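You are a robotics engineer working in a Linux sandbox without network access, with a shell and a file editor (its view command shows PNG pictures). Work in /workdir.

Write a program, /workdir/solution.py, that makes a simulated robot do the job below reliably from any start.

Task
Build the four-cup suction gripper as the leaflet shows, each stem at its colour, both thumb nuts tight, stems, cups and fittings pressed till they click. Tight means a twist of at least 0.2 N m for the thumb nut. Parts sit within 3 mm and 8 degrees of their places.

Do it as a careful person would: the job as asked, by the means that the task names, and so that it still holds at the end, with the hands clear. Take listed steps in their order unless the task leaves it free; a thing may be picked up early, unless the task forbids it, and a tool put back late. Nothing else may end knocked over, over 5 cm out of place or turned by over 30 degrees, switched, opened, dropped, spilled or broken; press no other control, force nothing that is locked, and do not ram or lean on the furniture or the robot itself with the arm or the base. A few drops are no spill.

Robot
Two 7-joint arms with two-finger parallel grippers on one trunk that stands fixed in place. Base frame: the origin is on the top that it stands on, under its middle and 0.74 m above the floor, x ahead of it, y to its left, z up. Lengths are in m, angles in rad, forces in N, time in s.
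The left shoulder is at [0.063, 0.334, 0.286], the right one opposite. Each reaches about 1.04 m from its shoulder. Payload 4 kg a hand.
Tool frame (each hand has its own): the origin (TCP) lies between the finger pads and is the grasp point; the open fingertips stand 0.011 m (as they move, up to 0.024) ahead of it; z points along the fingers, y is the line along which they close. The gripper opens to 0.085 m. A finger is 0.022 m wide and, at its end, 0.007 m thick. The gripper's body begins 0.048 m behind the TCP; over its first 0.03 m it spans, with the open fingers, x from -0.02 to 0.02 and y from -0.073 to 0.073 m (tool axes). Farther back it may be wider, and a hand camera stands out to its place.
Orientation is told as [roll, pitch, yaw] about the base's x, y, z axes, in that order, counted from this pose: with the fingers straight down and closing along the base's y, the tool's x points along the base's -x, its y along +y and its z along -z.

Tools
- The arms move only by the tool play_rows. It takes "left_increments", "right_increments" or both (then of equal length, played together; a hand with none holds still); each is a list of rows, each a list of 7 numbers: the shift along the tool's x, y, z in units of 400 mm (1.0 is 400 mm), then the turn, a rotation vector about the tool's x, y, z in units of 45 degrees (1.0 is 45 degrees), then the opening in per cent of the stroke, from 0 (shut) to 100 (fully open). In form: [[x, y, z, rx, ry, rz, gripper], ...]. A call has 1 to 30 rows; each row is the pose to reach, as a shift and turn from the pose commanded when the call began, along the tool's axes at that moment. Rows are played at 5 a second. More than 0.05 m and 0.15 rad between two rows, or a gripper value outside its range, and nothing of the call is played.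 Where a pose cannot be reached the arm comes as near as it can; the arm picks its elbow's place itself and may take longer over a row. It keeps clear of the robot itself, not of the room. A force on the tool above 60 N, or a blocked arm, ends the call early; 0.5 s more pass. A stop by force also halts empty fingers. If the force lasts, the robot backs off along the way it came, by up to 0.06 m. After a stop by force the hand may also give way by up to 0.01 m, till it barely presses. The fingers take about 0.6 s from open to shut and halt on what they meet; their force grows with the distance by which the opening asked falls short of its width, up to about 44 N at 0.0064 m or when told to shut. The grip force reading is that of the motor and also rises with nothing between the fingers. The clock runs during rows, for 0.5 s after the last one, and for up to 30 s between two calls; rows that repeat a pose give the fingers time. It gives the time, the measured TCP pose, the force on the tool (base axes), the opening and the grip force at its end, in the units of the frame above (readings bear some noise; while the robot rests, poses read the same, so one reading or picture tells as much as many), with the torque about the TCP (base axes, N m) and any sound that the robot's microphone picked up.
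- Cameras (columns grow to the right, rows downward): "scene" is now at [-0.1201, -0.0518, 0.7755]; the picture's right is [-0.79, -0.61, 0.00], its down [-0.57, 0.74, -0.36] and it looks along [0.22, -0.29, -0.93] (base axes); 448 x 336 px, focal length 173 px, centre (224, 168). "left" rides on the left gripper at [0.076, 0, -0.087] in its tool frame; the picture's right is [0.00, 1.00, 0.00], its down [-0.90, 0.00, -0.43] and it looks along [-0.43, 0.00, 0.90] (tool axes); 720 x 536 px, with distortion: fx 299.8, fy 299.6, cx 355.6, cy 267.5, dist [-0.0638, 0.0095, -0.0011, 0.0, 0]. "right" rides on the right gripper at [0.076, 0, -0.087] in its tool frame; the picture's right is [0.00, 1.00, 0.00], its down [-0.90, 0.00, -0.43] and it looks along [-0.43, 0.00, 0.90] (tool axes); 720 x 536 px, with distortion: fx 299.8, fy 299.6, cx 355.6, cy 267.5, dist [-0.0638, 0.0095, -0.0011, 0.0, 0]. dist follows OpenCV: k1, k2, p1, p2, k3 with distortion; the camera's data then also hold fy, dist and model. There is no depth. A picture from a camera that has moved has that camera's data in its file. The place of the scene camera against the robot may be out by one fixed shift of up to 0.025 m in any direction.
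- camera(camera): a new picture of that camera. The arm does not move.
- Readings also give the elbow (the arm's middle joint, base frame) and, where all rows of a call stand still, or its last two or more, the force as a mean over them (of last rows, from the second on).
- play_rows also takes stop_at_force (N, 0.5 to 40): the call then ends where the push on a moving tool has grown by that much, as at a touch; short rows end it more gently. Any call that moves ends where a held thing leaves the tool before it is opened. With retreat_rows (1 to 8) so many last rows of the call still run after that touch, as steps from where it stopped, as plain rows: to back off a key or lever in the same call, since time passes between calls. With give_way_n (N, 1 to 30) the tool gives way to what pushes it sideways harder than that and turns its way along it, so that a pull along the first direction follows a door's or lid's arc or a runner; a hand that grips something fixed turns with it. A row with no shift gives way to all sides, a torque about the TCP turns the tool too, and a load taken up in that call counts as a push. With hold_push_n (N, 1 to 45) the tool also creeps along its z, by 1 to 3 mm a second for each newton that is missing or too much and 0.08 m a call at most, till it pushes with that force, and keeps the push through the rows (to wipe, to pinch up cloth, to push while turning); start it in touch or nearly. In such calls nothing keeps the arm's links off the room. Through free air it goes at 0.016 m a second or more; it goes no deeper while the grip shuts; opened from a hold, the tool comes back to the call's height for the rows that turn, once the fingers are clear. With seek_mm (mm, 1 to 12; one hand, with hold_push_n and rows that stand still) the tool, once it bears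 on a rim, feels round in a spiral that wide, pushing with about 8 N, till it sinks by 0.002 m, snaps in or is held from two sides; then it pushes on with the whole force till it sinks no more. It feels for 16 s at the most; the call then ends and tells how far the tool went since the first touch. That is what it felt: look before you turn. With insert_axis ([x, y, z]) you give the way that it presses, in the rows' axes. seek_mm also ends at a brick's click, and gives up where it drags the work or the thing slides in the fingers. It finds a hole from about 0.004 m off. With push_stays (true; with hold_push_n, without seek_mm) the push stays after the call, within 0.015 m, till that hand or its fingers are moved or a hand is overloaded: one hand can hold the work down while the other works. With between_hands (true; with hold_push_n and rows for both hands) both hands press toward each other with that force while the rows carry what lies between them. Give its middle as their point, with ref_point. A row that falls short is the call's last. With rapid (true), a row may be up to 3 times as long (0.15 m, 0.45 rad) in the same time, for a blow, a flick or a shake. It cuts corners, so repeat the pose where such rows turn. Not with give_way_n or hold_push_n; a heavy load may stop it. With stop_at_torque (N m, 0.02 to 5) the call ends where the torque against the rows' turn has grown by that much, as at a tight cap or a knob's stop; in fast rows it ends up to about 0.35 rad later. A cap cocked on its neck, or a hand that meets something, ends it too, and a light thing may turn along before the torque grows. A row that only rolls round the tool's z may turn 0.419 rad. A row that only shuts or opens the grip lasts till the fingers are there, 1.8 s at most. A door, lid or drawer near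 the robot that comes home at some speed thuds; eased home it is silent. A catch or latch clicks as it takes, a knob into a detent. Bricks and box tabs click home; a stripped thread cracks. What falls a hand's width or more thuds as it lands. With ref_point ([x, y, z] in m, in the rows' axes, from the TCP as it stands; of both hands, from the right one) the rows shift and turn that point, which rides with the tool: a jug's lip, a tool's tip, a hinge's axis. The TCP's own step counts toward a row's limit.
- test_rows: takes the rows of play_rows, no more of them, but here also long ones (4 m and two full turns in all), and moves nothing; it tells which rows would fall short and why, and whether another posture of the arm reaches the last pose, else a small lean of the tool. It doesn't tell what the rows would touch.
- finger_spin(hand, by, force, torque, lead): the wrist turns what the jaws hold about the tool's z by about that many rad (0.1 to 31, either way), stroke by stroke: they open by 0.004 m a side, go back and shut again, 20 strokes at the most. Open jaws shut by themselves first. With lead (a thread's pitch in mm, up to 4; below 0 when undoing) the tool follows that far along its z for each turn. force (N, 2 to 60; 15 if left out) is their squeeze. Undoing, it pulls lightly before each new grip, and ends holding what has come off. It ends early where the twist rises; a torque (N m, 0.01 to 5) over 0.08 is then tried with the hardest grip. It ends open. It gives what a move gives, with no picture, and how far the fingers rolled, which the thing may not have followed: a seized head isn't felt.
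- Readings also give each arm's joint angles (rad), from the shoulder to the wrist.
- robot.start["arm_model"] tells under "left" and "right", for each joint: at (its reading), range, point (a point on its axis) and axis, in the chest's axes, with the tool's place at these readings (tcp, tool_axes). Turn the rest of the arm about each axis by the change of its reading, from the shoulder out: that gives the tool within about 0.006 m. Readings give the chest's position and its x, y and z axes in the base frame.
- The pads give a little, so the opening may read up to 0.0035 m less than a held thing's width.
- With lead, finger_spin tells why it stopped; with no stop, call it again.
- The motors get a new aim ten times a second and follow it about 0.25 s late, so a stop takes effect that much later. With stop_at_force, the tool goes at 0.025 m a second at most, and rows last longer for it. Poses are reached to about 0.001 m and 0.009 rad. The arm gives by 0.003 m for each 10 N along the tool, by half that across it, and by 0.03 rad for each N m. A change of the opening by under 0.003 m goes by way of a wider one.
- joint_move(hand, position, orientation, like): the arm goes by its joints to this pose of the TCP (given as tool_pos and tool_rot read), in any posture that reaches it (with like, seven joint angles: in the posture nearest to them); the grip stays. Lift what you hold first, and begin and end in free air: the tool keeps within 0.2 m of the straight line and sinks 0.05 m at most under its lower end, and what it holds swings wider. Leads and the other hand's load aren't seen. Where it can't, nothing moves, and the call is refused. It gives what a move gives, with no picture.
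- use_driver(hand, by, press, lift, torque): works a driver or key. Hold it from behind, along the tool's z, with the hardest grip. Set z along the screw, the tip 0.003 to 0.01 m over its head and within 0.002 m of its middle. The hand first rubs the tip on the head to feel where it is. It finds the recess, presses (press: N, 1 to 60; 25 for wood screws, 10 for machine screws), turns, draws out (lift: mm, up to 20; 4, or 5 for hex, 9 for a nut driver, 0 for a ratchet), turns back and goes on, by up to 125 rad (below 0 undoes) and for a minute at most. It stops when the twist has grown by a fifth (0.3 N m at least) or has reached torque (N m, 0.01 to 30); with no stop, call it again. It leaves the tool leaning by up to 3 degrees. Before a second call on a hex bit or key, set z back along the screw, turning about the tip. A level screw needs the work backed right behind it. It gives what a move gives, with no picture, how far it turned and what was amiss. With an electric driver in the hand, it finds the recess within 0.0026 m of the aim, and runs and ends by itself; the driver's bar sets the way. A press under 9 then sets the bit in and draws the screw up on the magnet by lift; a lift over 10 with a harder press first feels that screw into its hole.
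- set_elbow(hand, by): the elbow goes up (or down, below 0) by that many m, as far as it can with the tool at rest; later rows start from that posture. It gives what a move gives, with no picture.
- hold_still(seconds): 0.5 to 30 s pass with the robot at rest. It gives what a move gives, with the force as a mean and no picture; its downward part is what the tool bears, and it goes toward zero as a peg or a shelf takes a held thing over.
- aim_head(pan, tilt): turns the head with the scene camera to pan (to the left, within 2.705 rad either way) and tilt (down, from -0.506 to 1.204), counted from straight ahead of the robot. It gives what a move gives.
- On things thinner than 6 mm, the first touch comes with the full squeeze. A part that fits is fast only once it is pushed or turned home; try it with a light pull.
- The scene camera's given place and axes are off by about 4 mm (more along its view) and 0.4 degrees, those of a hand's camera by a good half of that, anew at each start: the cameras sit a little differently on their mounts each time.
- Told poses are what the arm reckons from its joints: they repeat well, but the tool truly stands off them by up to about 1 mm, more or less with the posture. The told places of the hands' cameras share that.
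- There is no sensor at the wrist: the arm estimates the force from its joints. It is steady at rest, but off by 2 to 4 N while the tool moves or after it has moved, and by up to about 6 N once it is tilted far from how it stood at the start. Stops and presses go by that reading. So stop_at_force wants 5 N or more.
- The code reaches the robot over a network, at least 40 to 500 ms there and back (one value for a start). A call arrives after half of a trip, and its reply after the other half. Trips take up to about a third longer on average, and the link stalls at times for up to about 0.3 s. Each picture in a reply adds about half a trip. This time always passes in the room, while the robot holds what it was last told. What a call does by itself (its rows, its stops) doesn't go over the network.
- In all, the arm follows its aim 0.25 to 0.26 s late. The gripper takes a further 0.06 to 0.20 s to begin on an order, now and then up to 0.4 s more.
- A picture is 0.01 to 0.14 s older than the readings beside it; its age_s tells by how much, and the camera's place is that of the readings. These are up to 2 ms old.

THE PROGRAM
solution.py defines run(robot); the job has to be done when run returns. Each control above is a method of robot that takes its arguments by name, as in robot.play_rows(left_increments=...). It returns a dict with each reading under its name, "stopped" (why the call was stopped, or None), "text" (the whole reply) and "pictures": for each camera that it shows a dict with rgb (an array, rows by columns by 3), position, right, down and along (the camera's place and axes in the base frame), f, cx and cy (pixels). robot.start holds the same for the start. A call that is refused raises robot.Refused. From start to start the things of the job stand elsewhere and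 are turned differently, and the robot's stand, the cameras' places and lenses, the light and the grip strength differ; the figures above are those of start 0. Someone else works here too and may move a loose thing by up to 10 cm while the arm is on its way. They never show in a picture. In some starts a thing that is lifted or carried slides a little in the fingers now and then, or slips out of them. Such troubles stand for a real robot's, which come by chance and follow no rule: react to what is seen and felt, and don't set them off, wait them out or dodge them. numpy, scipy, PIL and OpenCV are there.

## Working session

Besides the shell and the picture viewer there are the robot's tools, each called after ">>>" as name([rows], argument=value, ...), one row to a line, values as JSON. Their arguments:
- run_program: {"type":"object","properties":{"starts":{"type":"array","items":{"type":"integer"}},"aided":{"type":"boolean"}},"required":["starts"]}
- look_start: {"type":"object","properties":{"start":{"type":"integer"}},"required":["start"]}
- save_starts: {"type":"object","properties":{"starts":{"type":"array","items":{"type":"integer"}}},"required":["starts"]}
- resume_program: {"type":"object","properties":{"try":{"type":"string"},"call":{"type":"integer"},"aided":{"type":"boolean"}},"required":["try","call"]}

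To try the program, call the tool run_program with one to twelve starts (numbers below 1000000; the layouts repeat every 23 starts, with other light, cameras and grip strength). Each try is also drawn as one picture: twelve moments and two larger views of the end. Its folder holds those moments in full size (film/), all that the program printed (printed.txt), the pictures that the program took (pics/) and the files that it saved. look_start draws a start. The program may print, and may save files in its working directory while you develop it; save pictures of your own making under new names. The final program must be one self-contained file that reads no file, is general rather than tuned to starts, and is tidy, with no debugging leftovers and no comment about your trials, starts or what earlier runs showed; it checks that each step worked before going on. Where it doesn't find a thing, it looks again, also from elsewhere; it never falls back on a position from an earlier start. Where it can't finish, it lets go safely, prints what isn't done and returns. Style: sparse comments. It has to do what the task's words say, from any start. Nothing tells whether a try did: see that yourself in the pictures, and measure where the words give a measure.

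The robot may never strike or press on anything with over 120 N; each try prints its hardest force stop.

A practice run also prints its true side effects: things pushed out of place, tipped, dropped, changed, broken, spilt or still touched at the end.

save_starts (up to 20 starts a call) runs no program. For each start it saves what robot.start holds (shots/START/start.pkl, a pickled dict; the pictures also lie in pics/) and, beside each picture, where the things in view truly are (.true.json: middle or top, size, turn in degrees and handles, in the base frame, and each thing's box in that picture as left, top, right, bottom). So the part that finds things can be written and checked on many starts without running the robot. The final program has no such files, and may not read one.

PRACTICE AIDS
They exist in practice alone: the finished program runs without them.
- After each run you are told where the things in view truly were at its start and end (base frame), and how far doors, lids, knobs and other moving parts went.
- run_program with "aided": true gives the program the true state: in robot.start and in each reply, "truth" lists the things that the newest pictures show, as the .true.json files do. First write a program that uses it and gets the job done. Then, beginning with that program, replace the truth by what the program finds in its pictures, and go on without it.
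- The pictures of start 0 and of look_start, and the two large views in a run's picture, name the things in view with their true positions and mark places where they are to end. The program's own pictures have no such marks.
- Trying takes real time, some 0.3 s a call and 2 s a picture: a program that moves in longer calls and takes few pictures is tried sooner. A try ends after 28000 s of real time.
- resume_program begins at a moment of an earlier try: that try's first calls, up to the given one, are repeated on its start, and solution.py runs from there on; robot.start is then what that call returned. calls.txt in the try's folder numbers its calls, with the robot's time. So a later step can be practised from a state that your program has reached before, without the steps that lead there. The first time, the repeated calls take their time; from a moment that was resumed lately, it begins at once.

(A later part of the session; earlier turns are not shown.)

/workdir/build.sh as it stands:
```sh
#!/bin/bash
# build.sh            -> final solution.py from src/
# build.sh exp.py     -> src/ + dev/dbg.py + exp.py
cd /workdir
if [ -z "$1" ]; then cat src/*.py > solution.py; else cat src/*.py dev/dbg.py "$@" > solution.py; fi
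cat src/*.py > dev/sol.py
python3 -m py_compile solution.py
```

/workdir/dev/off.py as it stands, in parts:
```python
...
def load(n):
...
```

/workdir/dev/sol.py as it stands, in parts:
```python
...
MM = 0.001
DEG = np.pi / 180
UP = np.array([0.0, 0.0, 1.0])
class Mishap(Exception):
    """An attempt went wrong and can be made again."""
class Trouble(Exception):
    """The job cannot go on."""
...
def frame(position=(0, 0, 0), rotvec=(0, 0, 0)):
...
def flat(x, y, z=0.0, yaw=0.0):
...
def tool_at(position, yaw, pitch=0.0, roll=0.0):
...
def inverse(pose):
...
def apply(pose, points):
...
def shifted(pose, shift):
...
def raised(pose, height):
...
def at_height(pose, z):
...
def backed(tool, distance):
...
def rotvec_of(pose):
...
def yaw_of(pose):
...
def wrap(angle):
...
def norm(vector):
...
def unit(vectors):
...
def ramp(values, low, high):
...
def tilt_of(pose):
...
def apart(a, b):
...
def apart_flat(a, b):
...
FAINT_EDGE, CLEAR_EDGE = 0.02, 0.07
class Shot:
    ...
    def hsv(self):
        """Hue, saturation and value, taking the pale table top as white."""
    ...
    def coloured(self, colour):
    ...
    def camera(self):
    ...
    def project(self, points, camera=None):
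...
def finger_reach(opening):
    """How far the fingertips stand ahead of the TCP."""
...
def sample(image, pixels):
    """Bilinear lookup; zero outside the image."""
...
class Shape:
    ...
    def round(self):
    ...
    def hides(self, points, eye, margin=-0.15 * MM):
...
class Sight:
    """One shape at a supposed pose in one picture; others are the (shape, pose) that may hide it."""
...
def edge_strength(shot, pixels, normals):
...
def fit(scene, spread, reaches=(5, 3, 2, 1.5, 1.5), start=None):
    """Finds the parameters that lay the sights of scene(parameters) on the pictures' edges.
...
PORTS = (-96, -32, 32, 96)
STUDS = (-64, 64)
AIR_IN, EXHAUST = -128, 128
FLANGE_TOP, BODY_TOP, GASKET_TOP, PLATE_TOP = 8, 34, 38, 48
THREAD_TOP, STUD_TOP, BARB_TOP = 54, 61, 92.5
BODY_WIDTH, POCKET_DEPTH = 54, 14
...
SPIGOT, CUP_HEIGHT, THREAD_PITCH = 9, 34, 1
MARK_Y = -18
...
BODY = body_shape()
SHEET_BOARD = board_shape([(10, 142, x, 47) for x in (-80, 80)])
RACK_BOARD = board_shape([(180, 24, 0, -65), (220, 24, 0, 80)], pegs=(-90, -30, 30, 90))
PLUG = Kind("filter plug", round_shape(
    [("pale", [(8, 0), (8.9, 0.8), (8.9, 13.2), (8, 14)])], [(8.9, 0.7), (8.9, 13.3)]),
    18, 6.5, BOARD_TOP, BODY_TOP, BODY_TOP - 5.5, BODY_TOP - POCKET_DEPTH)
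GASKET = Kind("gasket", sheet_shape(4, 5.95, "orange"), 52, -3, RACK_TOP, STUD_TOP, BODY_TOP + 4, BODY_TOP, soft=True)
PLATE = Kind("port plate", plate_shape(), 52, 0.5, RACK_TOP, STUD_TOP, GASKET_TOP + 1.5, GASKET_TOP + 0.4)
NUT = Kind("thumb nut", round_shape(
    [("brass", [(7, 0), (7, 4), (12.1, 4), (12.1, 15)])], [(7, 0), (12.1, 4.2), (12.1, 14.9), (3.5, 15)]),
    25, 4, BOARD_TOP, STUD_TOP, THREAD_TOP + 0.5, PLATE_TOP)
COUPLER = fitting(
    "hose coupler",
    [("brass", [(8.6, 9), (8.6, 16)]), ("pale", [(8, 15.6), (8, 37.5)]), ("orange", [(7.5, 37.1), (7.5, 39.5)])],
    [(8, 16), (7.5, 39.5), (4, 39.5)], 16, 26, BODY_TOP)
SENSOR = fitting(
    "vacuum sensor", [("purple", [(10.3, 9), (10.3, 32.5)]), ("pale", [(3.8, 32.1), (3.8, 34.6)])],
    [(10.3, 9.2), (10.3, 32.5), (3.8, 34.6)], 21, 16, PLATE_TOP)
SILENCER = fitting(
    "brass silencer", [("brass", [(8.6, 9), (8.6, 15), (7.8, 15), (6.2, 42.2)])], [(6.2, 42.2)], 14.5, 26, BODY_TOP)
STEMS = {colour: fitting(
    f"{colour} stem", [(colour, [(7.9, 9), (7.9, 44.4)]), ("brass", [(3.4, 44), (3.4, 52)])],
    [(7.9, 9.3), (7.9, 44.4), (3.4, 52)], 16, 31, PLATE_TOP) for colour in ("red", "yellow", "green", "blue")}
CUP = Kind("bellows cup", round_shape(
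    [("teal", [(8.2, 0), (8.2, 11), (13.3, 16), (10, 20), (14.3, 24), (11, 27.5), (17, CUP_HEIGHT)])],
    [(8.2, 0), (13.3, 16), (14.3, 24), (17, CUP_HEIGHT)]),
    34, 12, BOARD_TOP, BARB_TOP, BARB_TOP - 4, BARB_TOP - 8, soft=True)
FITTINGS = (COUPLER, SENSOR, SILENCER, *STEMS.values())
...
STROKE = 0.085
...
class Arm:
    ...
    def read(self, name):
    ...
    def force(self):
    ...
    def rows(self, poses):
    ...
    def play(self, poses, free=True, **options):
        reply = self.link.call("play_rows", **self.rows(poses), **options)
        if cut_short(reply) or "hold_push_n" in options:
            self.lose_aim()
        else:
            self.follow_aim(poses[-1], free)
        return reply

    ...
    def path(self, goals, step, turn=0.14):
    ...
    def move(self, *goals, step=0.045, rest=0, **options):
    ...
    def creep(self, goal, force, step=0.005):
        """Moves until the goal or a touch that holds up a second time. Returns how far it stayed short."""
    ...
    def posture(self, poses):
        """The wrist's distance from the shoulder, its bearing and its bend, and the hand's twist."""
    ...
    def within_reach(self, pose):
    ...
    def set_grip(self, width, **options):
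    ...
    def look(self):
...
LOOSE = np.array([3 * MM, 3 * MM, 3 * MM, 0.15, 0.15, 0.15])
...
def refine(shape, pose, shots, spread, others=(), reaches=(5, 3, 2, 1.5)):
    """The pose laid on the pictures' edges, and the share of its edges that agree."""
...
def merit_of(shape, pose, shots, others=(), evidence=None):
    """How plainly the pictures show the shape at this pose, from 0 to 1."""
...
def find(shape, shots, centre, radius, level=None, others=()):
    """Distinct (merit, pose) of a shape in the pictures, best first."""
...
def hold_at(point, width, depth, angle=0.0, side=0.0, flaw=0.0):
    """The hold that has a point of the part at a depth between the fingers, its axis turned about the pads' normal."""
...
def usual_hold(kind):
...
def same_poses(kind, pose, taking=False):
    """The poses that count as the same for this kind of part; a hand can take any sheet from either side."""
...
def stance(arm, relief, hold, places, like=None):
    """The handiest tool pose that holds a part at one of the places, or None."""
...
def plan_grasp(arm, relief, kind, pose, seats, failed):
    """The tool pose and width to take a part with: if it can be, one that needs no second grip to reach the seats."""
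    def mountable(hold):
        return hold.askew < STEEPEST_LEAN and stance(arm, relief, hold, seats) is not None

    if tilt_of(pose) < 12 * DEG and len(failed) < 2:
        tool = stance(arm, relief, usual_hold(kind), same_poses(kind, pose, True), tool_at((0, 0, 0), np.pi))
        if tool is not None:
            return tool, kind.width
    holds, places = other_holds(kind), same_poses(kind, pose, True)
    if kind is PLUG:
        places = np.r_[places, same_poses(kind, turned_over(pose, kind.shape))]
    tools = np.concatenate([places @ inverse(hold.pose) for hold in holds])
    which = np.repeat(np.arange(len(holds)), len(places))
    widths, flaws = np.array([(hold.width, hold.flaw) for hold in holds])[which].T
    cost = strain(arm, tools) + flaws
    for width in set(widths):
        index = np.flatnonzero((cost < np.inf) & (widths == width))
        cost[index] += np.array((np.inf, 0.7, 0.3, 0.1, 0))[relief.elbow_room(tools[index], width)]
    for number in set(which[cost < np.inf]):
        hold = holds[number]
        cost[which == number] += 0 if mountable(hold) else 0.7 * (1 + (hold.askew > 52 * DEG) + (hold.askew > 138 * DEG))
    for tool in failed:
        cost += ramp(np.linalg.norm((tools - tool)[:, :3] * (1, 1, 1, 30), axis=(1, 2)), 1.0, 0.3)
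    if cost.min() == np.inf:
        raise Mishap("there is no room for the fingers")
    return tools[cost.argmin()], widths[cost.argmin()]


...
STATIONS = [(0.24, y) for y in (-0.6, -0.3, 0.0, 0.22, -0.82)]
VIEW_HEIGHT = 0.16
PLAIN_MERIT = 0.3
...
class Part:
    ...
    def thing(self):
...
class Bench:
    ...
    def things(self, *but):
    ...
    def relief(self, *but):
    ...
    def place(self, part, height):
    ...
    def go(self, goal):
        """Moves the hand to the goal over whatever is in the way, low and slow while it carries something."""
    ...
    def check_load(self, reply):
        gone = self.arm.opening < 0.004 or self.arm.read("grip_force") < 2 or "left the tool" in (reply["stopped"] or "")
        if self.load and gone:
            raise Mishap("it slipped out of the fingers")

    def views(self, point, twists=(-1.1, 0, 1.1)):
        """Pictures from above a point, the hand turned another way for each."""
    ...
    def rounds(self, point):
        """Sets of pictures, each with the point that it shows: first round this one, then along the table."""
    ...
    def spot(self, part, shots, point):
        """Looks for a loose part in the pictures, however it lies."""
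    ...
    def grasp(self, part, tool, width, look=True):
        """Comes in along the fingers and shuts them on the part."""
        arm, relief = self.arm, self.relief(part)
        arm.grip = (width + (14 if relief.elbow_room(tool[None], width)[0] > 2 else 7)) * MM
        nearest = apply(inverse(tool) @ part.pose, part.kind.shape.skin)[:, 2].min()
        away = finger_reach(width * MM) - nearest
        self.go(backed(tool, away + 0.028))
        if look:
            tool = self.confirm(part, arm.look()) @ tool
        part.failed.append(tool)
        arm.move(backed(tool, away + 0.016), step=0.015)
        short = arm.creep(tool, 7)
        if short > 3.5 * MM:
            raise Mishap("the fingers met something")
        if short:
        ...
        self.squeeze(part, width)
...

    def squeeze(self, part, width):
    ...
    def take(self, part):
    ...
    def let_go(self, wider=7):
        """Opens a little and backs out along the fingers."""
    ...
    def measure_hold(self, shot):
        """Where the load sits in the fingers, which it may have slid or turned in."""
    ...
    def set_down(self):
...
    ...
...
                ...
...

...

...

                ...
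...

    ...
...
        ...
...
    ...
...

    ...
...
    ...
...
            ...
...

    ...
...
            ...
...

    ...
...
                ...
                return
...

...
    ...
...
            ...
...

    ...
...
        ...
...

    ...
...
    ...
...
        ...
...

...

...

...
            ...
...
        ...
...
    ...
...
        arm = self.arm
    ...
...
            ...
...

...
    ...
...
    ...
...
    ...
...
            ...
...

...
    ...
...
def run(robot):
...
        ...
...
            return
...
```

View /tmp/m.png

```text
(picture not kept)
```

```bash
cd /workdir && cat > src/i_job.py <<'E'


# ---------------------------------------------------------------- the job

WORK_X = 0.312
HELPER_REST = tool_at((0.45, 0.4, 0.28), np.pi / 2)
ATTEMPTS = 14
NUT_TORQUE = 0.3
NUT_STROKE = (4.7, 1.42)


class Job(Bench):
    def __init__(self, robot):
        super().__init__(robot)
        self.helper = Arm(self.link, "left")
        self.body_home = None

    # ------------------------------------------------------------ getting ready

    def hunt(self, name, shape, level, point, single=False):
        for station, shots in self.rounds(np.array(point)):
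            found = [entry for group in ([[shot] for shot in shots] if single else [shots])
                     for entry in find(shape, group, station, 0.3, level * MM)]
            merit, pose = max(found, key=lambda entry: entry[0], default=(0, None))
            if merit > PLAIN_MERIT:
                return pose, shots
        raise Trouble(f"the {name} is nowhere to be seen")

    def calibrate(self):
        """Finds how the camera sits on the hand from views all round the gasket and the plate."""
        eye, point = self.arm.eye, STATIONS[0]

        def adjust(sheets, reaches):
            def scene(v):
                return [Sight(shot, shape, pose @ flat(x, y, 0, yaw), camera=shot.tool @ eye.told @ frame(v[:3], v[3:6]))
                        for (shape, pose), (x, y, yaw) in zip(sheets, v[6:].reshape(-1, 3)) for shot in shots]

            start = np.r_[(inverse(eye.told) @ eye.mount)[:3, 3], rotvec_of(inverse(eye.told) @ eye.mount), [0] * 3 * len(sheets)]
            values, _ = fit(scene, [2.5 * MM] * 3 + [0.005] * 3 + [5 * MM, 5 * MM, 0.03] * len(sheets), reaches, start)
            eye.mount = eye.told @ frame(values[:3], values[3:6])
            return scene(values)[0].pose

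        for _ in range(3):
            eye.mount = eye.told
            gasket, shots = self.hunt(GASKET.name, GASKET.shape, GASKET.stands, point, single=True)
            point = gasket[:2, 3]
            for x, y, z, yaw in ((0, -0.04, 0.1, 250), (-0.03, -0.02, 0.09, 180), (0, 0.02, 0.1, 90)):
                self.go(self.arm.within_reach(tool_at((*point + (x, y), z), yaw * DEG)))
                shots.append(self.arm.look())
            gasket = adjust([(GASKET.shape, gasket)], (14, 10, 7, 5, 3, 2))
            plates = [(PLATE.shape, pose) for merit, pose in find(PLATE.shape, shots[-3:], point, 0.2, PLATE.stands * MM)
                      if merit > PLAIN_MERIT]
            gasket = adjust([(GASKET.shape, gasket)] + plates[:1], (3, 2, 1.5, 1.5))
            if min(merit_of(GASKET.shape, gasket, [shot]) for shot in shots) > PLAIN_MERIT:
                return point, shots
        raise Trouble("the pictures of the gasket do not agree")

    def list_parts(self, point, shots, board, counts):
        for kind, count in counts:
            found = find(kind.shape, shots, point, 0.24, kind.stands * MM, self.things())
            poses = [pose for merit, pose in found[:count] if merit > PLAIN_MERIT]
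            self.parts += [Part(kind, pose) for pose in poses]
            self.parts += [Part(kind, flat(*point), known=False) for _ in range(count - len(poses))]
        self.boards += [(board, pose) for _, pose in find(board, shots, point, 0.15, 0, self.things())[:1]]

    def survey(self):
        self.helper.move(HELPER_REST)
        point, shots = self.calibrate()
        self.list_parts(point, shots[:4], SHEET_BOARD, ((GASKET, 1), (PLATE, 1), (NUT, 2), (PLUG, 4)))
        self.find_body(STATIONS[1])
        self.body_home = self.body
        board, shots = self.hunt("second board", RACK_BOARD, 0, STATIONS[2])
        self.list_parts(board[:2, 3], shots, RACK_BOARD,
                        [(CUP, 4)] + [(kind, 1) for kind in (*STEMS.values(), SENSOR, COUPLER, SILENCER)])

    def find_body(self, point):
        """Finds the body afresh; the lettering on its flange tells which way round it lies."""
        body, shots = self.hunt("gripper body", BODY, 0, point)

        def lettering(pose):
            strip = np.mgrid[-130:130:1.0, -47:-34:1.0, FLANGE_TOP:FLANGE_TOP + 1].reshape(3, -1).T * MM
            total = 0
            for shot in shots:
                seen = strip[~BODY.hides(strip, apply(inverse(pose), shot.camera[:3, 3]))]
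                pixels = shot.project(apply(pose, seen))
                along = unit(shot.project(apply(pose, seen + (MM, 0, 0))) - pixels)
                total += (ramp(edge_strength(shot, pixels, along), FAINT_EDGE, CLEAR_EDGE) * sample(shot.free, pixels)).sum()
            return total

        ways = (body, body @ flat(0, 0, 0, np.pi))
        self.move_body(max(ways, key=lettering if self.body is None else lambda pose: pose[:, 0] @ self.body[:, 0]))

    def move_body(self, pose):
        for part in self.parts:
            if part.mounted:
                part.pose = pose @ inverse(self.body) @ part.pose
        self.body = pose

    def follow_body(self, shot, reaches=(5, 3, 2, 1.5)):
        """Corrects the body's pose from a picture; tells whether it was still there."""
        layers = [(BODY, self.body)] + [part.thing for part in self.parts if part.mounted and not part.kind.shape.round]
        others = [thing for thing in self.things() if thing[0].round and apart(thing[1], self.body) < 0.2]
        if self.load:
            others.append((self.load.kind.shape, shot.tool @ self.hold.pose))

        def scene(v):
            moved = [(shape, self.body @ flat(*v) @ inverse(self.body) @ pose) for shape, pose in layers]
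            return [Sight(shot, *layer, others + [other for other in moved if other is not layer]) for layer in moved]

        values, share = fit(scene, (3 * MM, 3 * MM, 0.01 * MM, 0.02), reaches)
        if share > PLAIN_MERIT:
            self.move_body(at_height(self.body @ flat(*values), 0))
        return share > PLAIN_MERIT

    def draw_body_out(self):
        """The body lies too close to the right shoulder to be worked on, so the left hand slides it forward."""
        helper, lean = self.helper, 0.44
        between = np.mean([apply(pose, (0, -0.09, 0))[1] for _, pose in self.boards])
        for _ in range(3):
            (x, y), skew = self.body[:2, 3], wrap(2 * yaw_of(self.body) - np.pi) / 2
            if abs(x - WORK_X - 0.004) < 0.01 and abs(skew) < 4 * DEG:
                return
            self.go(tool_at((0.2, -0.72, VIEW_HEIGHT), np.pi))
            grip = tool_at((x, y + 0.005, 0.04), np.pi / 2 + skew, lean)
            helper.move(shifted(grip, (0.1, 0.2, 0.17)), shifted(grip, (0.03, 0.055, 0.09)), backed(grip, 0.05), rest=1)
            if helper.creep(grip, 10) < 5 * MM:
                helper.set_grip(0, free=False)
                goal = tool_at((WORK_X + 0.004, np.clip(between, y - 0.04, y + 0.04) + 0.005, 0.041), np.pi / 2, lean)
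                helper.move(goal, step=0.008, rest=3, free=False)
                helper.set_grip(STROKE, free=False)
            for _ in range(2):
                if not helper.move(at_height(helper.aim, 0.11), shifted(at_height(helper.aim, 0.2), (0.05, 0.15, 0)), HELPER_REST)["stopped"]:
                    break
            self.find_body((WORK_X, y))
        raise Trouble("the body could not be brought within reach")

    def get_ready(self):
        self.survey()
        self.draw_body_out()

    # ------------------------------------------------------------ any part

    def install(self, kind, port, finish):
        """Brings the nearest part of a kind to its place; finish() makes it fast there and checks it."""
        part = min((part for part in self.parts if part.kind is kind and not part.mounted),
                   key=lambda part: apart(part.pose, self.body) + (not part.known))
        part.port = port
        for _ in range(ATTEMPTS):
            try:
                if self.load:
                    self.set_down()
                if not part.known:
                    self.seek(part)
                if not self.on_place(part):
                    self.take(part)
                    if not self.offer(part):
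                        continue
                finish(part)
                part.pose, part.mounted, part.known = self.place(part, kind.seated), True, True
                return part
            except Mishap as mishap:
                print(f"{kind.name}: {mishap}; trying again")
                self.recover(part)
        raise Trouble(f"the {kind.name} could not be fitted")

    def recover(self, part):
        arm = self.arm
        if arm.opening < 0.004 or arm.read("grip_force") < 2:
            self.load = None
        if self.load and part.kind is not NUT or self.load and not self.on_place(part, arm.pose @ self.hold.pose):
            arm.move(raised(arm.aim, 0.03), step=0.008)
        else:
            self.let_go()
            arm.move(at_height(arm.aim, max(arm.aim[2, 3], 0.13)), step=0.025)
        part.known = False

    def on_place(self, part, pose=None):
        offset = inverse(self.place(part, part.kind.entry)) @ (part.pose if pose is None else pose)
        return (norm(offset[:2, 3]) < 2.5 * MM and offset[2, 3] < -2.5 * MM and tilt_of(offset) < 9 * DEG
                and offset[2, 3] < (part.kind.lowered - part.kind.entry + 2.5) * MM)

    def seek(self, part):
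        self.arm.grip = STROKE
        for station, shots in self.rounds(part.pose[:3, 3]):
            if norm(station - self.body[:2, 3]) < 0.2:
                if not self.follow_body(shots[1]):
                    self.find_body(self.body[:2, 3])
                if part.kind is PLUG and self.fell_into_pocket(part, shots):
                    return
            if self.spot(part, shots, station):
                return
        raise Trouble(f"the {part.kind.name} is nowhere to be seen")

    def aim_at_place(self, part, tool):
        """Looks at the load over its place; returns the tool pose that brings it in."""
        kind = part.kind
        hover = raised(tool, (kind.entry - kind.lowered + 20) * MM)
        self.go(hover if kind.shape.round else self.arm.within_reach(shifted(hover, (-0.055, 0, 0.02))))
        shot = self.arm.look()
        self.measure_hold(shot)
        if not self.follow_body(shot):
            self.find_body(self.body[:2, 3])
        return stance(self.arm, self.relief(), self.hold, same_poses(kind, self.place(part, kind.lowered)), tool)

    def offer(self, part):
        """Carries the load to its place and lowers it in, unless it has to be gripped anew for that."""
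        arm, kind = self.arm, part.kind
        depth = (kind.entry - kind.lowered) * MM
        tool = stance(arm, self.relief(), self.hold, same_poses(kind, self.place(part, kind.lowered)), arm.aim)
        for ahead, aside in ((0, 0), (0, 0), (1, 0), (-1, 0), (0, 1), (0, -1)):
            if tool is not None:
                tool = self.aim_at_place(part, tool)
            if tool is None:
                return False
            goal = tool @ frame((ahead * MM, aside * MM, 0))
            if apart_flat(arm.aim, goal) > 0.01 or arm.aim[:3, 1] @ goal[:3, 1] < 0.98:
                self.go(raised(goal, depth + 0.015))
            self.check_load(arm.move(raised(goal, depth + 0.012), raised(goal, depth + 0.003), step=0.008, rest=1))
            self.heard = len(self.link.sounds)
            short = arm.creep(goal, 10 if kind in FITTINGS else 6, 0.0015 if kind.shape.round else 0.003)
            self.check_load(self.link.state)
            if short < max(depth - 0.003, 0.002) if kind.shape.round else short < 0.008:
                return True
            self.check_load(arm.move(raised(goal, depth + 0.01), step=0.006))
        raise Mishap("it does not go in")

    def look_at_place(self, part):
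        top = self.place(part, part.kind.seated)[:3, 3] + 2 * part.kind.shape.middle
        self.arm.grip = STROKE
        self.go(self.arm.within_reach(tool_at(top + UP * 0.085, np.pi if part.kind.shape.round else np.pi / 2)))
        shot = self.arm.look()
        return shot

    def check_seated(self, part, shot, leeway=2 * MM):
        seat, shape = self.place(part, part.kind.seated), part.kind.shape
        spread = np.array((0, 0, 3 * MM, 0, 0, 0)) if shape.round else LOOSE
        pose, _ = refine(shape, seat, [shot], spread, self.things(part))
        if merit_of(shape, pose, [shot], self.things(part)) < 0.8 * PLAIN_MERIT or apart(pose, seat) > leeway:
            raise Mishap("it does not sit in its place")

    # ------------------------------------------------------------ plugs, gasket and plate

    def pocket_filled(self, port, shots):
        """A plug shows as an evenly bright disc, an empty pocket is shaded."""
        disc = apply(self.body, (np.mgrid[-5:6, -5:6, :1].reshape(3, -1).T + (port, 0, BODY_TOP)) * MM)
        values = np.concatenate([sample(shot.hsv[2], pixels)[sample(shot.free, pixels) > 0.99]
                                 for shot in shots for pixels in [shot.project(disc)]])
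        return len(values) > 60 and np.percentile(values, 25) > 0.8

    def fell_into_pocket(self, part, shots):
        taken = [other.port for other in self.parts if other.kind is PLUG and other.mounted]
        for port in set(PORTS) - set(taken):
            if self.pocket_filled(port, shots):
                part.port = port
                part.pose, part.known = self.place(part, PLUG.seated), True
                return True
        return False

    def drop_plug(self, part):
        if self.load:
            self.let_go()
        part.pose = self.place(part, PLUG.seated)
        if not self.pocket_filled(part.port, [self.look_at_place(part)]):
            raise Mishap("it is not in its pocket")

    def lay_sheet(self, part):
        if self.load:
            self.let_go(14)
        part.pose = self.place(part, part.kind.seated)
        self.check_seated(part, self.look_at_place(part), 2.5 * MM)

    def fit_plugs(self):
        for _ in PORTS:
            taken = [part.port for part in self.parts if part.mounted]
            self.install(PLUG, max(set(PORTS) - set(taken)), self.drop_plug)

    def fit_gasket(self):
        self.install(GASKET, 0, self.lay_sheet)

    def fit_plate(self):
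        self.install(PLATE, 0, self.lay_sheet)
        shots = self.views(self.body[:3, 3], (-1.1, 0))
        marks = [apply(self.body, (np.mgrid[-9:10, -4:5, :1].reshape(3, -1).T + (port, MARK_Y, PLATE_TOP)) * MM) for port in PORTS]
        shares = {colour: [sum(sample(shot.coloured(colour) * shot.free, shot.project(mark)).mean() for shot in shots)
                           for mark in marks] for colour in STEMS}
        self.colours = max(itertools.permutations(STEMS), key=lambda order: sum(shares[c][k] for k, c in enumerate(order)))

    # ------------------------------------------------------------ thumb nuts

    def tighten_nut(self, part):
        """Screws the nut down stroke by stroke until two strokes running have met the torque."""
        arm, hold = self.arm, usual_hold(NUT)
        first, last = NUT_STROKE

        def tool(foot, yaw):
            return flat(*self.place(part, foot)[:3, 3], yaw) @ inverse(hold.pose)

        if self.load:
            self.let_go(10)
        foot, turned, stops = np.clip(part.pose[2, 3] / MM, NUT.seated, THREAD_TOP), 0, 0
        arm.grip = (NUT.width + 9) * MM
        self.go(tool(STUD_TOP + 25, first))
        if arm.creep(tool(foot, first), 8) > 2 * MM:
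            raise Mishap("the fingers met something")
        while stops < 2 and turned < 58:
            self.squeeze(part, NUT.width)
            if abs(arm.opening / MM - NUT.width) > 3:
                raise Mishap("it is not on its stud")
            yaws = np.linspace(first, last, 9 if foot > NUT.seated + 1 and not stops else 19)[1:]
            feet = (foot - (first - yaws) * THREAD_PITCH / (2 * np.pi)).clip(NUT.seated)
            push = {} if turned else {"hold_push_n": 5}
            reply = arm.play([*map(tool, feet, yaws)], free=False, stop_at_torque=NUT_TORQUE, **push)
            stroke = wrap(first - yaw_of(arm.pose) - 2) + 2
            stops = stops + 1 if "torque" in (reply["stopped"] or "") and (not stops or stroke < 0.8) else 0
            foot, turned = max(foot - stroke * THREAD_PITCH / (2 * np.pi), NUT.seated), turned + max(stroke, 1)
            arm.set_grip((NUT.width + 9) * MM, free=False)
            if stops < 2:
                arm.play([tool(foot, yaw) for yaw in np.linspace(first - stroke, first, int(abs(stroke) / 0.4) + 2)], rapid=True)
        self.let_go()
        part.pose = self.place(part, NUT.seated)
        if stops < 2:
            raise Mishap("it does not get tight")
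        shot = self.look_at_place(part)
        self.follow_body(shot)
        self.check_seated(part, shot)

    def fit_nuts(self):
        for stud in STUDS[::-1]:
            self.install(NUT, stud, self.tighten_nut)

    # ------------------------------------------------------------ parts that click

    def clicked(self):
        sounds = [sound for sound, _ in self.link.sounds[self.heard:]]
        return sounds[-1:] == ["snap"]

    def press(self, start, depths, most):
        """Goes down step by step until a click, or until the push has grown by the most that is allowed."""
        arm = self.arm
        arm.move(start, step=0.003, rest=1, free=False)
        rest = arm.force[2]
        for depth in depths:
            if self.clicked() or arm.force[2] - rest > most:
                break
            arm.move(raised(start, -depth * MM), free=False)
        return self.clicked()

    def press_fitting(self, part):
        arm, kind = self.arm, part.kind
        fresh = self.load is not None
        if not fresh:
            self.regrip(part)
        for _ in range(3):
            start = raised(arm.aim, kind.lowered * MM - (arm.aim @ self.hold.pose)[2, 3])
            if not fresh:
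                arm.move(raised(start, 0.004), step=0.002, free=False)
                self.heard = len(self.link.sounds)
            if self.press(start, np.arange(1.5, 8, 0.8), 18):
                self.let_go()
                return
            fresh = False
        raise Mishap("it does not click")

    def regrip(self, part):
        """Takes hold of a fitting that is in its place; a stem with a cup on is taken from the side, under the cup."""
        kind = part.kind
        cups = [cup for cup in self.parts if cup.kind is CUP and cup.mounted and cup.port == part.port]
        hold = hold_at((0, 0, 31), kind.width, 5, -0.9) if cups else usual_hold(kind)
        part.pose = self.place(part, kind.seated)
        tool = stance(self.arm, self.relief(part, *cups), hold, same_poses(kind, part.pose))
        if tool is None:
            raise Mishap("there is no room for the fingers")
        self.grasp(part, tool, kind.width, look=False)

    def press_cup(self, part):
        """The cup is let go on its barb and pressed on its rim, so lightly that the stem under it stays fast."""
        arm, opening = self.arm, 0.021
        if self.load:
            self.let_go(8)
        else:
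            self.heard = len(self.link.sounds)
        part.pose = self.place(part, CUP.seated)
        if any(sound == "snap" for sound, _ in self.link.sounds[self.heard:]):
            return
        rim = tool_at(part.pose[:3, 3] + UP * (CUP_HEIGHT * MM + finger_reach(opening)), np.pi)
        arm.grip = opening
        self.go(raised(rim, 0.022))
        arm.creep(raised(rim, 0.005), 6, 0.004)
        self.press(raised(rim, 0.0025), np.arange(0.5, 5.1, 0.5), 7)
        arm.move(raised(rim, 0.02), step=0.01)
        if not any(sound == "snap" for sound, _ in self.link.sounds[self.heard:]):
            raise Mishap("it does not click")

    def come_loose(self):
        """How many of the parts that clicked have been heard to let go again."""
        clicks = sum(1 if sound == "snap" else -1 for sound, _ in self.link.sounds)
        return sum(part.mounted and part.kind in (*FITTINGS, CUP) for part in self.parts) - clicks

    def click_in(self, kind, port):
        self.install(kind, port, self.press_cup if kind is CUP else self.press_fitting)
        if self.come_loose() <= 0:
            return
        where = [place for sound, place in self.link.sounds if sound == "pop"][-1]
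        for part in sorted((part for part in self.parts if part.mounted and part.kind in FITTINGS),
                           key=lambda part: norm(part.pose[:2, 3] - where[:2])):
            if self.come_loose() > 0:
                print(f"something came loose: pressing the {part.kind.name} again")
                self.press_fitting(part)

    def fit_fittings(self):
        for kind, port in ((COUPLER, AIR_IN), (SENSOR, 0), (SILENCER, EXHAUST)):
            self.click_in(kind, port)

    def fit_stems(self):
        for colour, port in zip(self.colours, PORTS):
            self.click_in(STEMS[colour], port)

    def fit_cups(self):
        for port in PORTS:
            self.click_in(CUP, port)

    # ------------------------------------------------------------ tidying up

    def push_body_back(self):
        """Two fingertips on its front slide the finished gripper back to where the body lay."""
        def pushing(body):
            body = body if body[1, 0] > 0 else body @ flat(0, 0, 0, np.pi)
            return backed(body @ tool_at((0, -BODY_WIDTH / 2 * MM - 0.009, 0.019), np.pi / 2, -0.6), finger_reach(STROKE))

        arm = self.arm
        arm.grip = STROKE
        self.go(shifted(pushing(self.body), (0.012, 0, 0.03)))
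        arm.creep(shifted(pushing(self.body), (0.006, 0, 0)), 8)
        home = shifted(self.body_home, (0.005, self.body[1, 3] - self.body_home[1, 3], 0))
        arm.move(pushing(home), step=0.005, free=False, stop_at_force=30)
        arm.move(shifted(arm.aim, (0.02, 0, 0.005)), shifted(arm.aim, (0.09, 0, 0.06)), shifted(arm.aim, (0.1, 0, 0.2)), step=0.025)
        arm.move(tool_at((0.3, home[1, 3], 0.24), np.pi))
        arm.look()


def run(robot):
    job = Job(robot)
    steps = [("finding the parts", job.get_ready), ("filter plugs", job.fit_plugs), ("gasket", job.fit_gasket),
             ("port plate", job.fit_plate), ("thumb nuts", job.fit_nuts), ("fittings", job.fit_fittings),
             ("stems", job.fit_stems), ("cups", job.fit_cups), ("putting the gripper back", job.push_body_back)]
    for number, (_, step) in enumerate(steps):
        try:
            step()
        except (Trouble, Mishap, robot.Refused) as reason:
            print(f"Stopped: {reason}. Not done: {', '.join(name for name, _ in steps[number:])}.")
            job.let_go()
            return
    print("The gripper is built.")
E
./build.sh
```

```text
(no output)
```

```bash
cd /workdir && cat > dev/mock.py <<'E'
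# kinematic mock: perception replaced by truth, to catch coding errors
import sys,time,copy; sys.path.insert(0,'/workdir/dev')
from off import *
import sol
NAMES={PLUG:'filter plug',NUT:'thumb nut',GASKET:'gasket',PLATE:'port plate',COUPLER:'hose coupler',SENSOR:'vacuum sensor',SILENCER:'brass silencer',CUP:'bellows cup',**{k:c+' cup stem' for c,k in STEMS.items()}}
def layout(job):
    b1=flat(0.202,-0.62,0,np.pi/2); b2=flat(0.202,0,0,np.pi/2)
    job.boards=[(SHEET_BOARD,b1),(RACK_BOARD,b2)]; job.body=job.body_home=flat(0.2,-0.31,0,1.4)
    L=[(GASKET,.196,-.62),(PLATE,.114,-.62),(PLUG,.247,-.725),(PLUG,.29,-.695),(PLUG,.29,-.545),(PLUG,.247,-.515),(NUT,.248,-.65),(NUT,.248,-.59),(COUPLER,.267,-.07),(SENSOR,.267,0),(SILENCER,.267,.07)]
    L+=[(STEMS[c],.122,y) for c,y in (('yellow',-.09),('blue',-.03),('red',.03),('green',.09))]+[(CUP,.194,y) for y in (-.09,-.03,.03,.09)]
    job.parts=[Part(k,flat(x,y,k.stands*MM,0 if k.shape.round else np.pi/2)) for k,x,y in L]
class Robot:
    class Refused(Exception): pass
    def __init__(s):
        s.start=pickle.load(open('/workdir/shots/8/start.pkl','rb')); s.st={k:v for k,v in s.start.items() if k!='pictures'}; s.n=0; s.turn=0; s.snapped=set()
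        s.P={h:tool_at(s.st[h+'_tool_pos'],*s.st[h+'_tool_rot'][::-1]) for h in('left','right')}
    def camera(s,camera): s.st['clock']+=.5; s.n+=1; return {'pictures':s.start['pictures']}
    def play_rows(s,**a):
        h='left' if 'left_increments' in a else 'right'; rows=a[h+'_increments']; P0=last=s.P[h]; s.n+=1
        assert 0<len(rows)<=30; st=s.st; st['stopped']=None; st['heard']=None; st['text']=''; j=s.job
        for r in rows:
            P=P0@frame(np.array(r[:3])*.4,np.array(r[3:6])*np.pi/4); rv=rotvec_of(inverse(last)@P); k=3 if a.get('rapid') else 1
            assert apart(P,last)<=.05*k and (norm(rv)<=.15*k or norm(rv[:2])<1e-2 and norm(rv)<=.419),(apart(P,last),rv)
            if h=='right':
                d,b,bend,tw=j.arm.posture(P)
                if d<.245 or bend<.1 or abs(tw)>2.8: print('  awkward',P[:3,3],d,bend,tw)
            st['clock']+=max(.2,apart(P,last)/.025 if 'stop_at_force' in a else 0); last=P
            if 'stop_at_torque' in a:
                s.turn+=rv[2]
                if s.turn>38: st['stopped']='the torque grew'; break
        if last[2,3]>.13: s.turn=0
        s.P[h]=last; st['clock']+=.8; g=rows[-1][6]/100*STROKE; w=0
        for p in j.parts:
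            q=apply(inverse(last)@(last@j.hold.pose if p is j.load else p.pose),p.kind.shape.skin); m=(abs(q[:,0])<.011)&(q[:,2]<finger_reach(p.kind.width*MM)-.002)&(q[:,2]>-.03)&(abs(q[:,1])<st[h+'_opening']/2+.001)
            if m.any(): w=max(w,2*abs(q[m,1]).max())
        st[h+'_opening']=max(g,w); st[h+'_grip_force']=30*(w>g or g==0); st[h+'_tool_pos']=list(last[:3,3]); st[h+'_tool_rot']=list(Rotation.from_matrix(last[:3,:3]@np.diag([-1,1,-1])).as_euler('xyz'))
        key=None
        if j.load and j.load.kind in FITTINGS and last[0,3]>.3 and (last@j.hold.pose)[2,3]<j.load.kind.seated*MM-.001: key=j.load
        if not j.load and abs(g-.021)<1e-4 and last[0,3]>.3 and .14<last[2,3]<.1425: key=round(last[1,3],2)
        if key is not None and key not in s.snapped: s.snapped.add(key); st['heard']='snap'
        return copy.deepcopy(st)
def mockjob():
    r=Robot(); j=Job(r); r.job=j; layout(j); return r,j
if __name__=='__main__':
    r=Robot(); init=Job.__init__
    def i2(s,robot): init(s,robot); robot.job=s
    Job.__init__=i2; Job.survey=lambda s:(layout(s),s.helper.move(HELPER_REST)); Job.confirm=lambda s,p,q:np.eye(4); Job.measure_hold=lambda s,q:None
    Job.follow_body=lambda s,q:True; Job.check_seated=lambda *a:None; Job.pocket_filled=lambda *a:True; Job.find_body=lambda s,p:s.move_body(flat(.315,-.31,0,np.pi/2))
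    inst=Job.install
    def i3(s,*a): t=time.time(); p=inst(s,*a); print(a[0].name,a[1],'clock %.0f calls %d cpu %.1f'%(r.st['clock'],r.n,time.time()-t)); return p
    Job.install=i3; run(r); print(r.st['clock'],r.n)
E
python3 dev/mock.py
```

```text
filter plug 96 clock 52 calls 23 cpu 0.5
filter plug 32 clock 75 calls 37 cpu 0.4
filter plug -32 clock 98 calls 51 cpu 0.4
filter plug -96 clock 121 calls 65 cpu 0.5
gasket 0 clock 146 calls 80 cpu 0.5
port plate 0 clock 171 calls 95 cpu 0.6
thumb nut 64 clock 301 calls 167 cpu 0.6
thumb nut -64 clock 424 calls 235 cpu 0.6
hose coupler -128 clock 449 calls 251 cpu 0.4
vacuum sensor 0 clock 473 calls 267 cpu 0.4
brass silencer 128 clock 497 calls 283 cpu 0.3
red stem -96 clock 525 calls 300 cpu 0.4
yellow stem -32 clock 549 calls 316 cpu 0.4
green stem 32 clock 575 calls 332 cpu 0.3
blue stem 96 clock 599 calls 348 cpu 0.3
bellows cup -96 clock 631 calls 370 cpu 0.5
bellows cup -32 clock 664 calls 392 cpu 0.5
bellows cup 32 clock 696 calls 413 cpu 0.4
bellows cup 96 clock 727 calls 434 cpu 0.4
The gripper is built.
743.1000000000112 440
```

```bash
cd /workdir && cat > /tmp/t2.py <<'E'
import sys,time; sys.path.insert(0,'/workdir/dev')
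from mock import *
for st in map(int,sys.argv[1:]):
    R=Run((19,st)); T=sum((R.log[k-1]['truth'] for k in (4,12,14,16)),[]); t0=time.time()
    r=Robot(); j=Job(r); r.job=j; j.arm.eye=R.shot(4).eye; seq=iter([10,8,6]*3)
    j.go=lambda *a:None; j.arm.look=lambda:R.shot(next(seq))
    j.views=lambda p,*a:[R.shot(k) for k in ((4,6) if p[1]<-.5 else (12,) if p[1]<-.2 else (14,16))]
    f0=sol.find
    def f(shape,shots,*a,**k):
        o=f0(shape,shots,*a,**k); print(next((n for kk,n in NAMES.items() if kk.shape is shape),'body' if shape is BODY else 'board')[:8],' '.join('%.2f'%m for m,p in o[:5 if shape in(PLUG.shape,CUP.shape) else 3 if shape is NUT.shape else 2]),end=' | '); return o
    sol.find=f; j.survey(); sol.find=f0
    print('\n',st,'%.0fs'%(time.time()-t0),[round(1000*min([apart(p.pose,tp(t)) for t in T if t['name']==NAMES[p.kind]] or [0]),1) for p in j.parts],'yaw',round(yaw_of(j.body)/DEG),[(p[:2,3].round(3),round(yaw_of(p)/DEG)) for _,p in j.boards], (inverse(j.arm.eye.told)@j.arm.eye.mount)[:3,3]*1000)
print({t['name'] for t in T})
E
python3 /tmp/t2.py 23 24 25 26 27 28
```

```text
gasket 0.68 0.47 | gasket 0.69 0.50 | port pla 0.78 0.54 | gasket 0.85 0.49 | port pla 0.78 0.57 | thumb nu 0.77 0.73 0.41 | filter p 0.75 0.72 0.69 0.66 0.28 | board 0.47 0.39 | body 0.55 0.36 | board 0.59 0.47 | bellows  0.74 0.71 0.70 0.60 0.11 | red cup  0.54 | yellow c 0.71 0.23 | green cu 0.42 0.14 | blue cup 0.56 | vacuum s 0.72 0.12 | hose cou 0.44 | brass si 0.68 0.11 | board 0.68 0.51 | 
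 23 36s [0.3, 0.3, 0.4, 0.4, 0.5, 0.5, 0.3, 0.3, 0.4, 0.1, 0.2, 59.5, 0.5, 0.3, 0.4, 0.4, 0.8, 0.2, 0.5] yaw 86 [(array([ 0.201, -0.619]), 90), (array([ 0.204, -0.001]), 86)] [ 2.1478 -1.6925 -3.6173]
gasket 0.54 0.39 | gasket 0.40 0.32 | port pla 0.78 0.52 | gasket 0.83 0.48 | port pla 0.78 0.56 | thumb nu 0.74 0.71 0.47 | filter p 0.70 0.70 0.64 0.62 0.33 | board 0.43 0.31 | body 0.58 0.28 | board 0.60 0.47 | bellows  0.72 0.72 0.63 0.61 | red cup  0.57 | yellow c 0.69 0.28 | green cu 0.39 0.06 | blue cup 0.59 | vacuum s 0.70 0.15 | hose cou 0.50 | brass si 0.63 | board 0.67 0.51 | 
 24 36s [0.3, 0.3, 0.1, 0.4, 0.3, 0.8, 0.5, 0.4, 0, 0, 0, 0, 0.3, 0.5, 0.5, 0.6, 0.7, 0.5, 0.6] yaw 97 [(array([ 0.189, -0.619]), 87), (array([ 0.2  , -0.012]), 86)] [-0.1229 -0.3751  5.1439]
gasket 0.78 0.47 | gasket 0.76 0.48 | port pla 0.82 0.56 | gasket 0.88 0.52 | port pla 0.81 0.58 | thumb nu 0.80 0.75 0.50 | filter p 0.75 0.74 0.68 0.67 0.32 | board 0.47 0.25 | body 0.59 0.45 | board 0.63 0.47 | bellows  0.71 0.70 0.69 0.60 | red cup  0.53 | yellow c 0.70 0.26 | green cu 0.42 0.02 | blue cup 0.59 0.11 | vacuum s 0.67 0.11 | hose cou 0.41 | brass si 0.76 0.17 | board 0.73 0.55 | 
 25 34s [0.5, 0.2, 0.2, 0.8, 0.8, 0.4, 0.5, 0.8, 0.4, 0.7, 0.6, 0.2, 0.4, 0.7, 0.3, 0.5, 0.6, 0.8, 0.4] yaw 87 [(array([ 0.2  , -0.614]), 88), (array([0.205, 0.002]), 86)] [-0.3758  0.7024  2.193 ]
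gasket 0.80 0.43 | gasket 0.78 0.51 | port pla 0.78 0.53 | gasket 0.84 0.51 | port pla 0.78 0.56 | thumb nu 0.75 0.72 0.50 | filter p 0.75 0.71 0.69 0.65 0.27 | board 0.46 0.23 | body 0.52 0.36 | board 0.56 0.43 | bellows  0.72 0.68 0.68 0.60 0.08 | red cup  0.54 | yellow c 0.68 0.24 | green cu 0.40 0.14 | blue cup 0.58 | vacuum s 0.60 0.14 | hose cou 0.45 0.10 | brass si 0.71 0.14 | board 0.63 0.51 | 
 26 33s [0.7, 0.8, 0.5, 0.7, 0.4, 0.5, 0.6, 1.1, 0.7, 0.7, 0.6, 0.6, 0.6, 0.7, 0.6, 0.7, 0.7, 0.8, 0.7] yaw 93 [(array([ 0.198, -0.615]), 87), (array([ 0.202, -0.   ]), 90)] [1.3902 1.2419 1.2242]
gasket 0.79 0.44 | gasket 0.84 0.61 | port pla 0.82 0.56 | gasket 0.89 0.52 | port pla 0.82 0.59 | thumb nu 0.82 0.77 0.08 | filter p 0.73 0.72 0.66 0.65 0.34 | board 0.44 0.37 | body 0.54 0.39 | board 0.60 0.47 | bellows  0.74 0.74 0.69 0.60 0.04 | red cup  0.50 | yellow c 0.73 0.27 | green cu 0.38 0.14 | blue cup 0.55 | vacuum s 0.76 0.14 | hose cou 0.40 | brass si 0.77 0.16 | board 0.68 0.52 | 
 27 33s [0.4, 0.4, 0.5, 0.3, 0.9, 0.8, 0.5, 0.3, 0, 0, 0, 0, 0.2, 0.3, 0.4, 0.6, 0.4, 0.4, 0.4] yaw 94 [(array([ 0.202, -0.619]), 90), (array([ 0.201, -0.006]), 92)] [-2.8479 -1.0787  0.8831]
gasket 0.76 0.44 | gasket 0.71 0.58 | port pla 0.78 0.52 | gasket 0.85 0.50 | port pla 0.78 0.56 | thumb nu 0.78 0.72 0.06 | filter p 0.74 0.72 0.63 0.63 0.32 | board 0.48 0.38 | body 0.53 0.41 | board 0.63 0.46 | bellows  0.73 0.71 0.69 0.61 0.06 | red cup  0.51 | yellow c 0.71 0.23 | green cu 0.41 | blue cup 0.58 | vacuum s 0.74 0.11 | hose cou 0.45 | brass si 0.73 0.09 | board 0.71 0.54 | 
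 28 31s [0.9, 0.7, 1.0, 1.0, 0.8, 0.9, 1.0, 0.9, 0.4, 1.0, 60.2, 120.2, 1.3, 0.6, 0.8, 1.3, 1.1, 0.7, 1.2] yaw 94 [(array([ 0.201, -0.62 ]), 90), (array([0.199, 0.006]), 84)] [ 2.3597  1.0323 -1.6545]
{'brass silencer', 'thumb nut', 'port plate', 'gasket', 'yellow cup stem', 'vacuum sensor', 'green cup stem', 'bellows cup', 'filter plug', 'blue cup stem', 'gripper body', 'red cup stem', 'hose coupler'}
```

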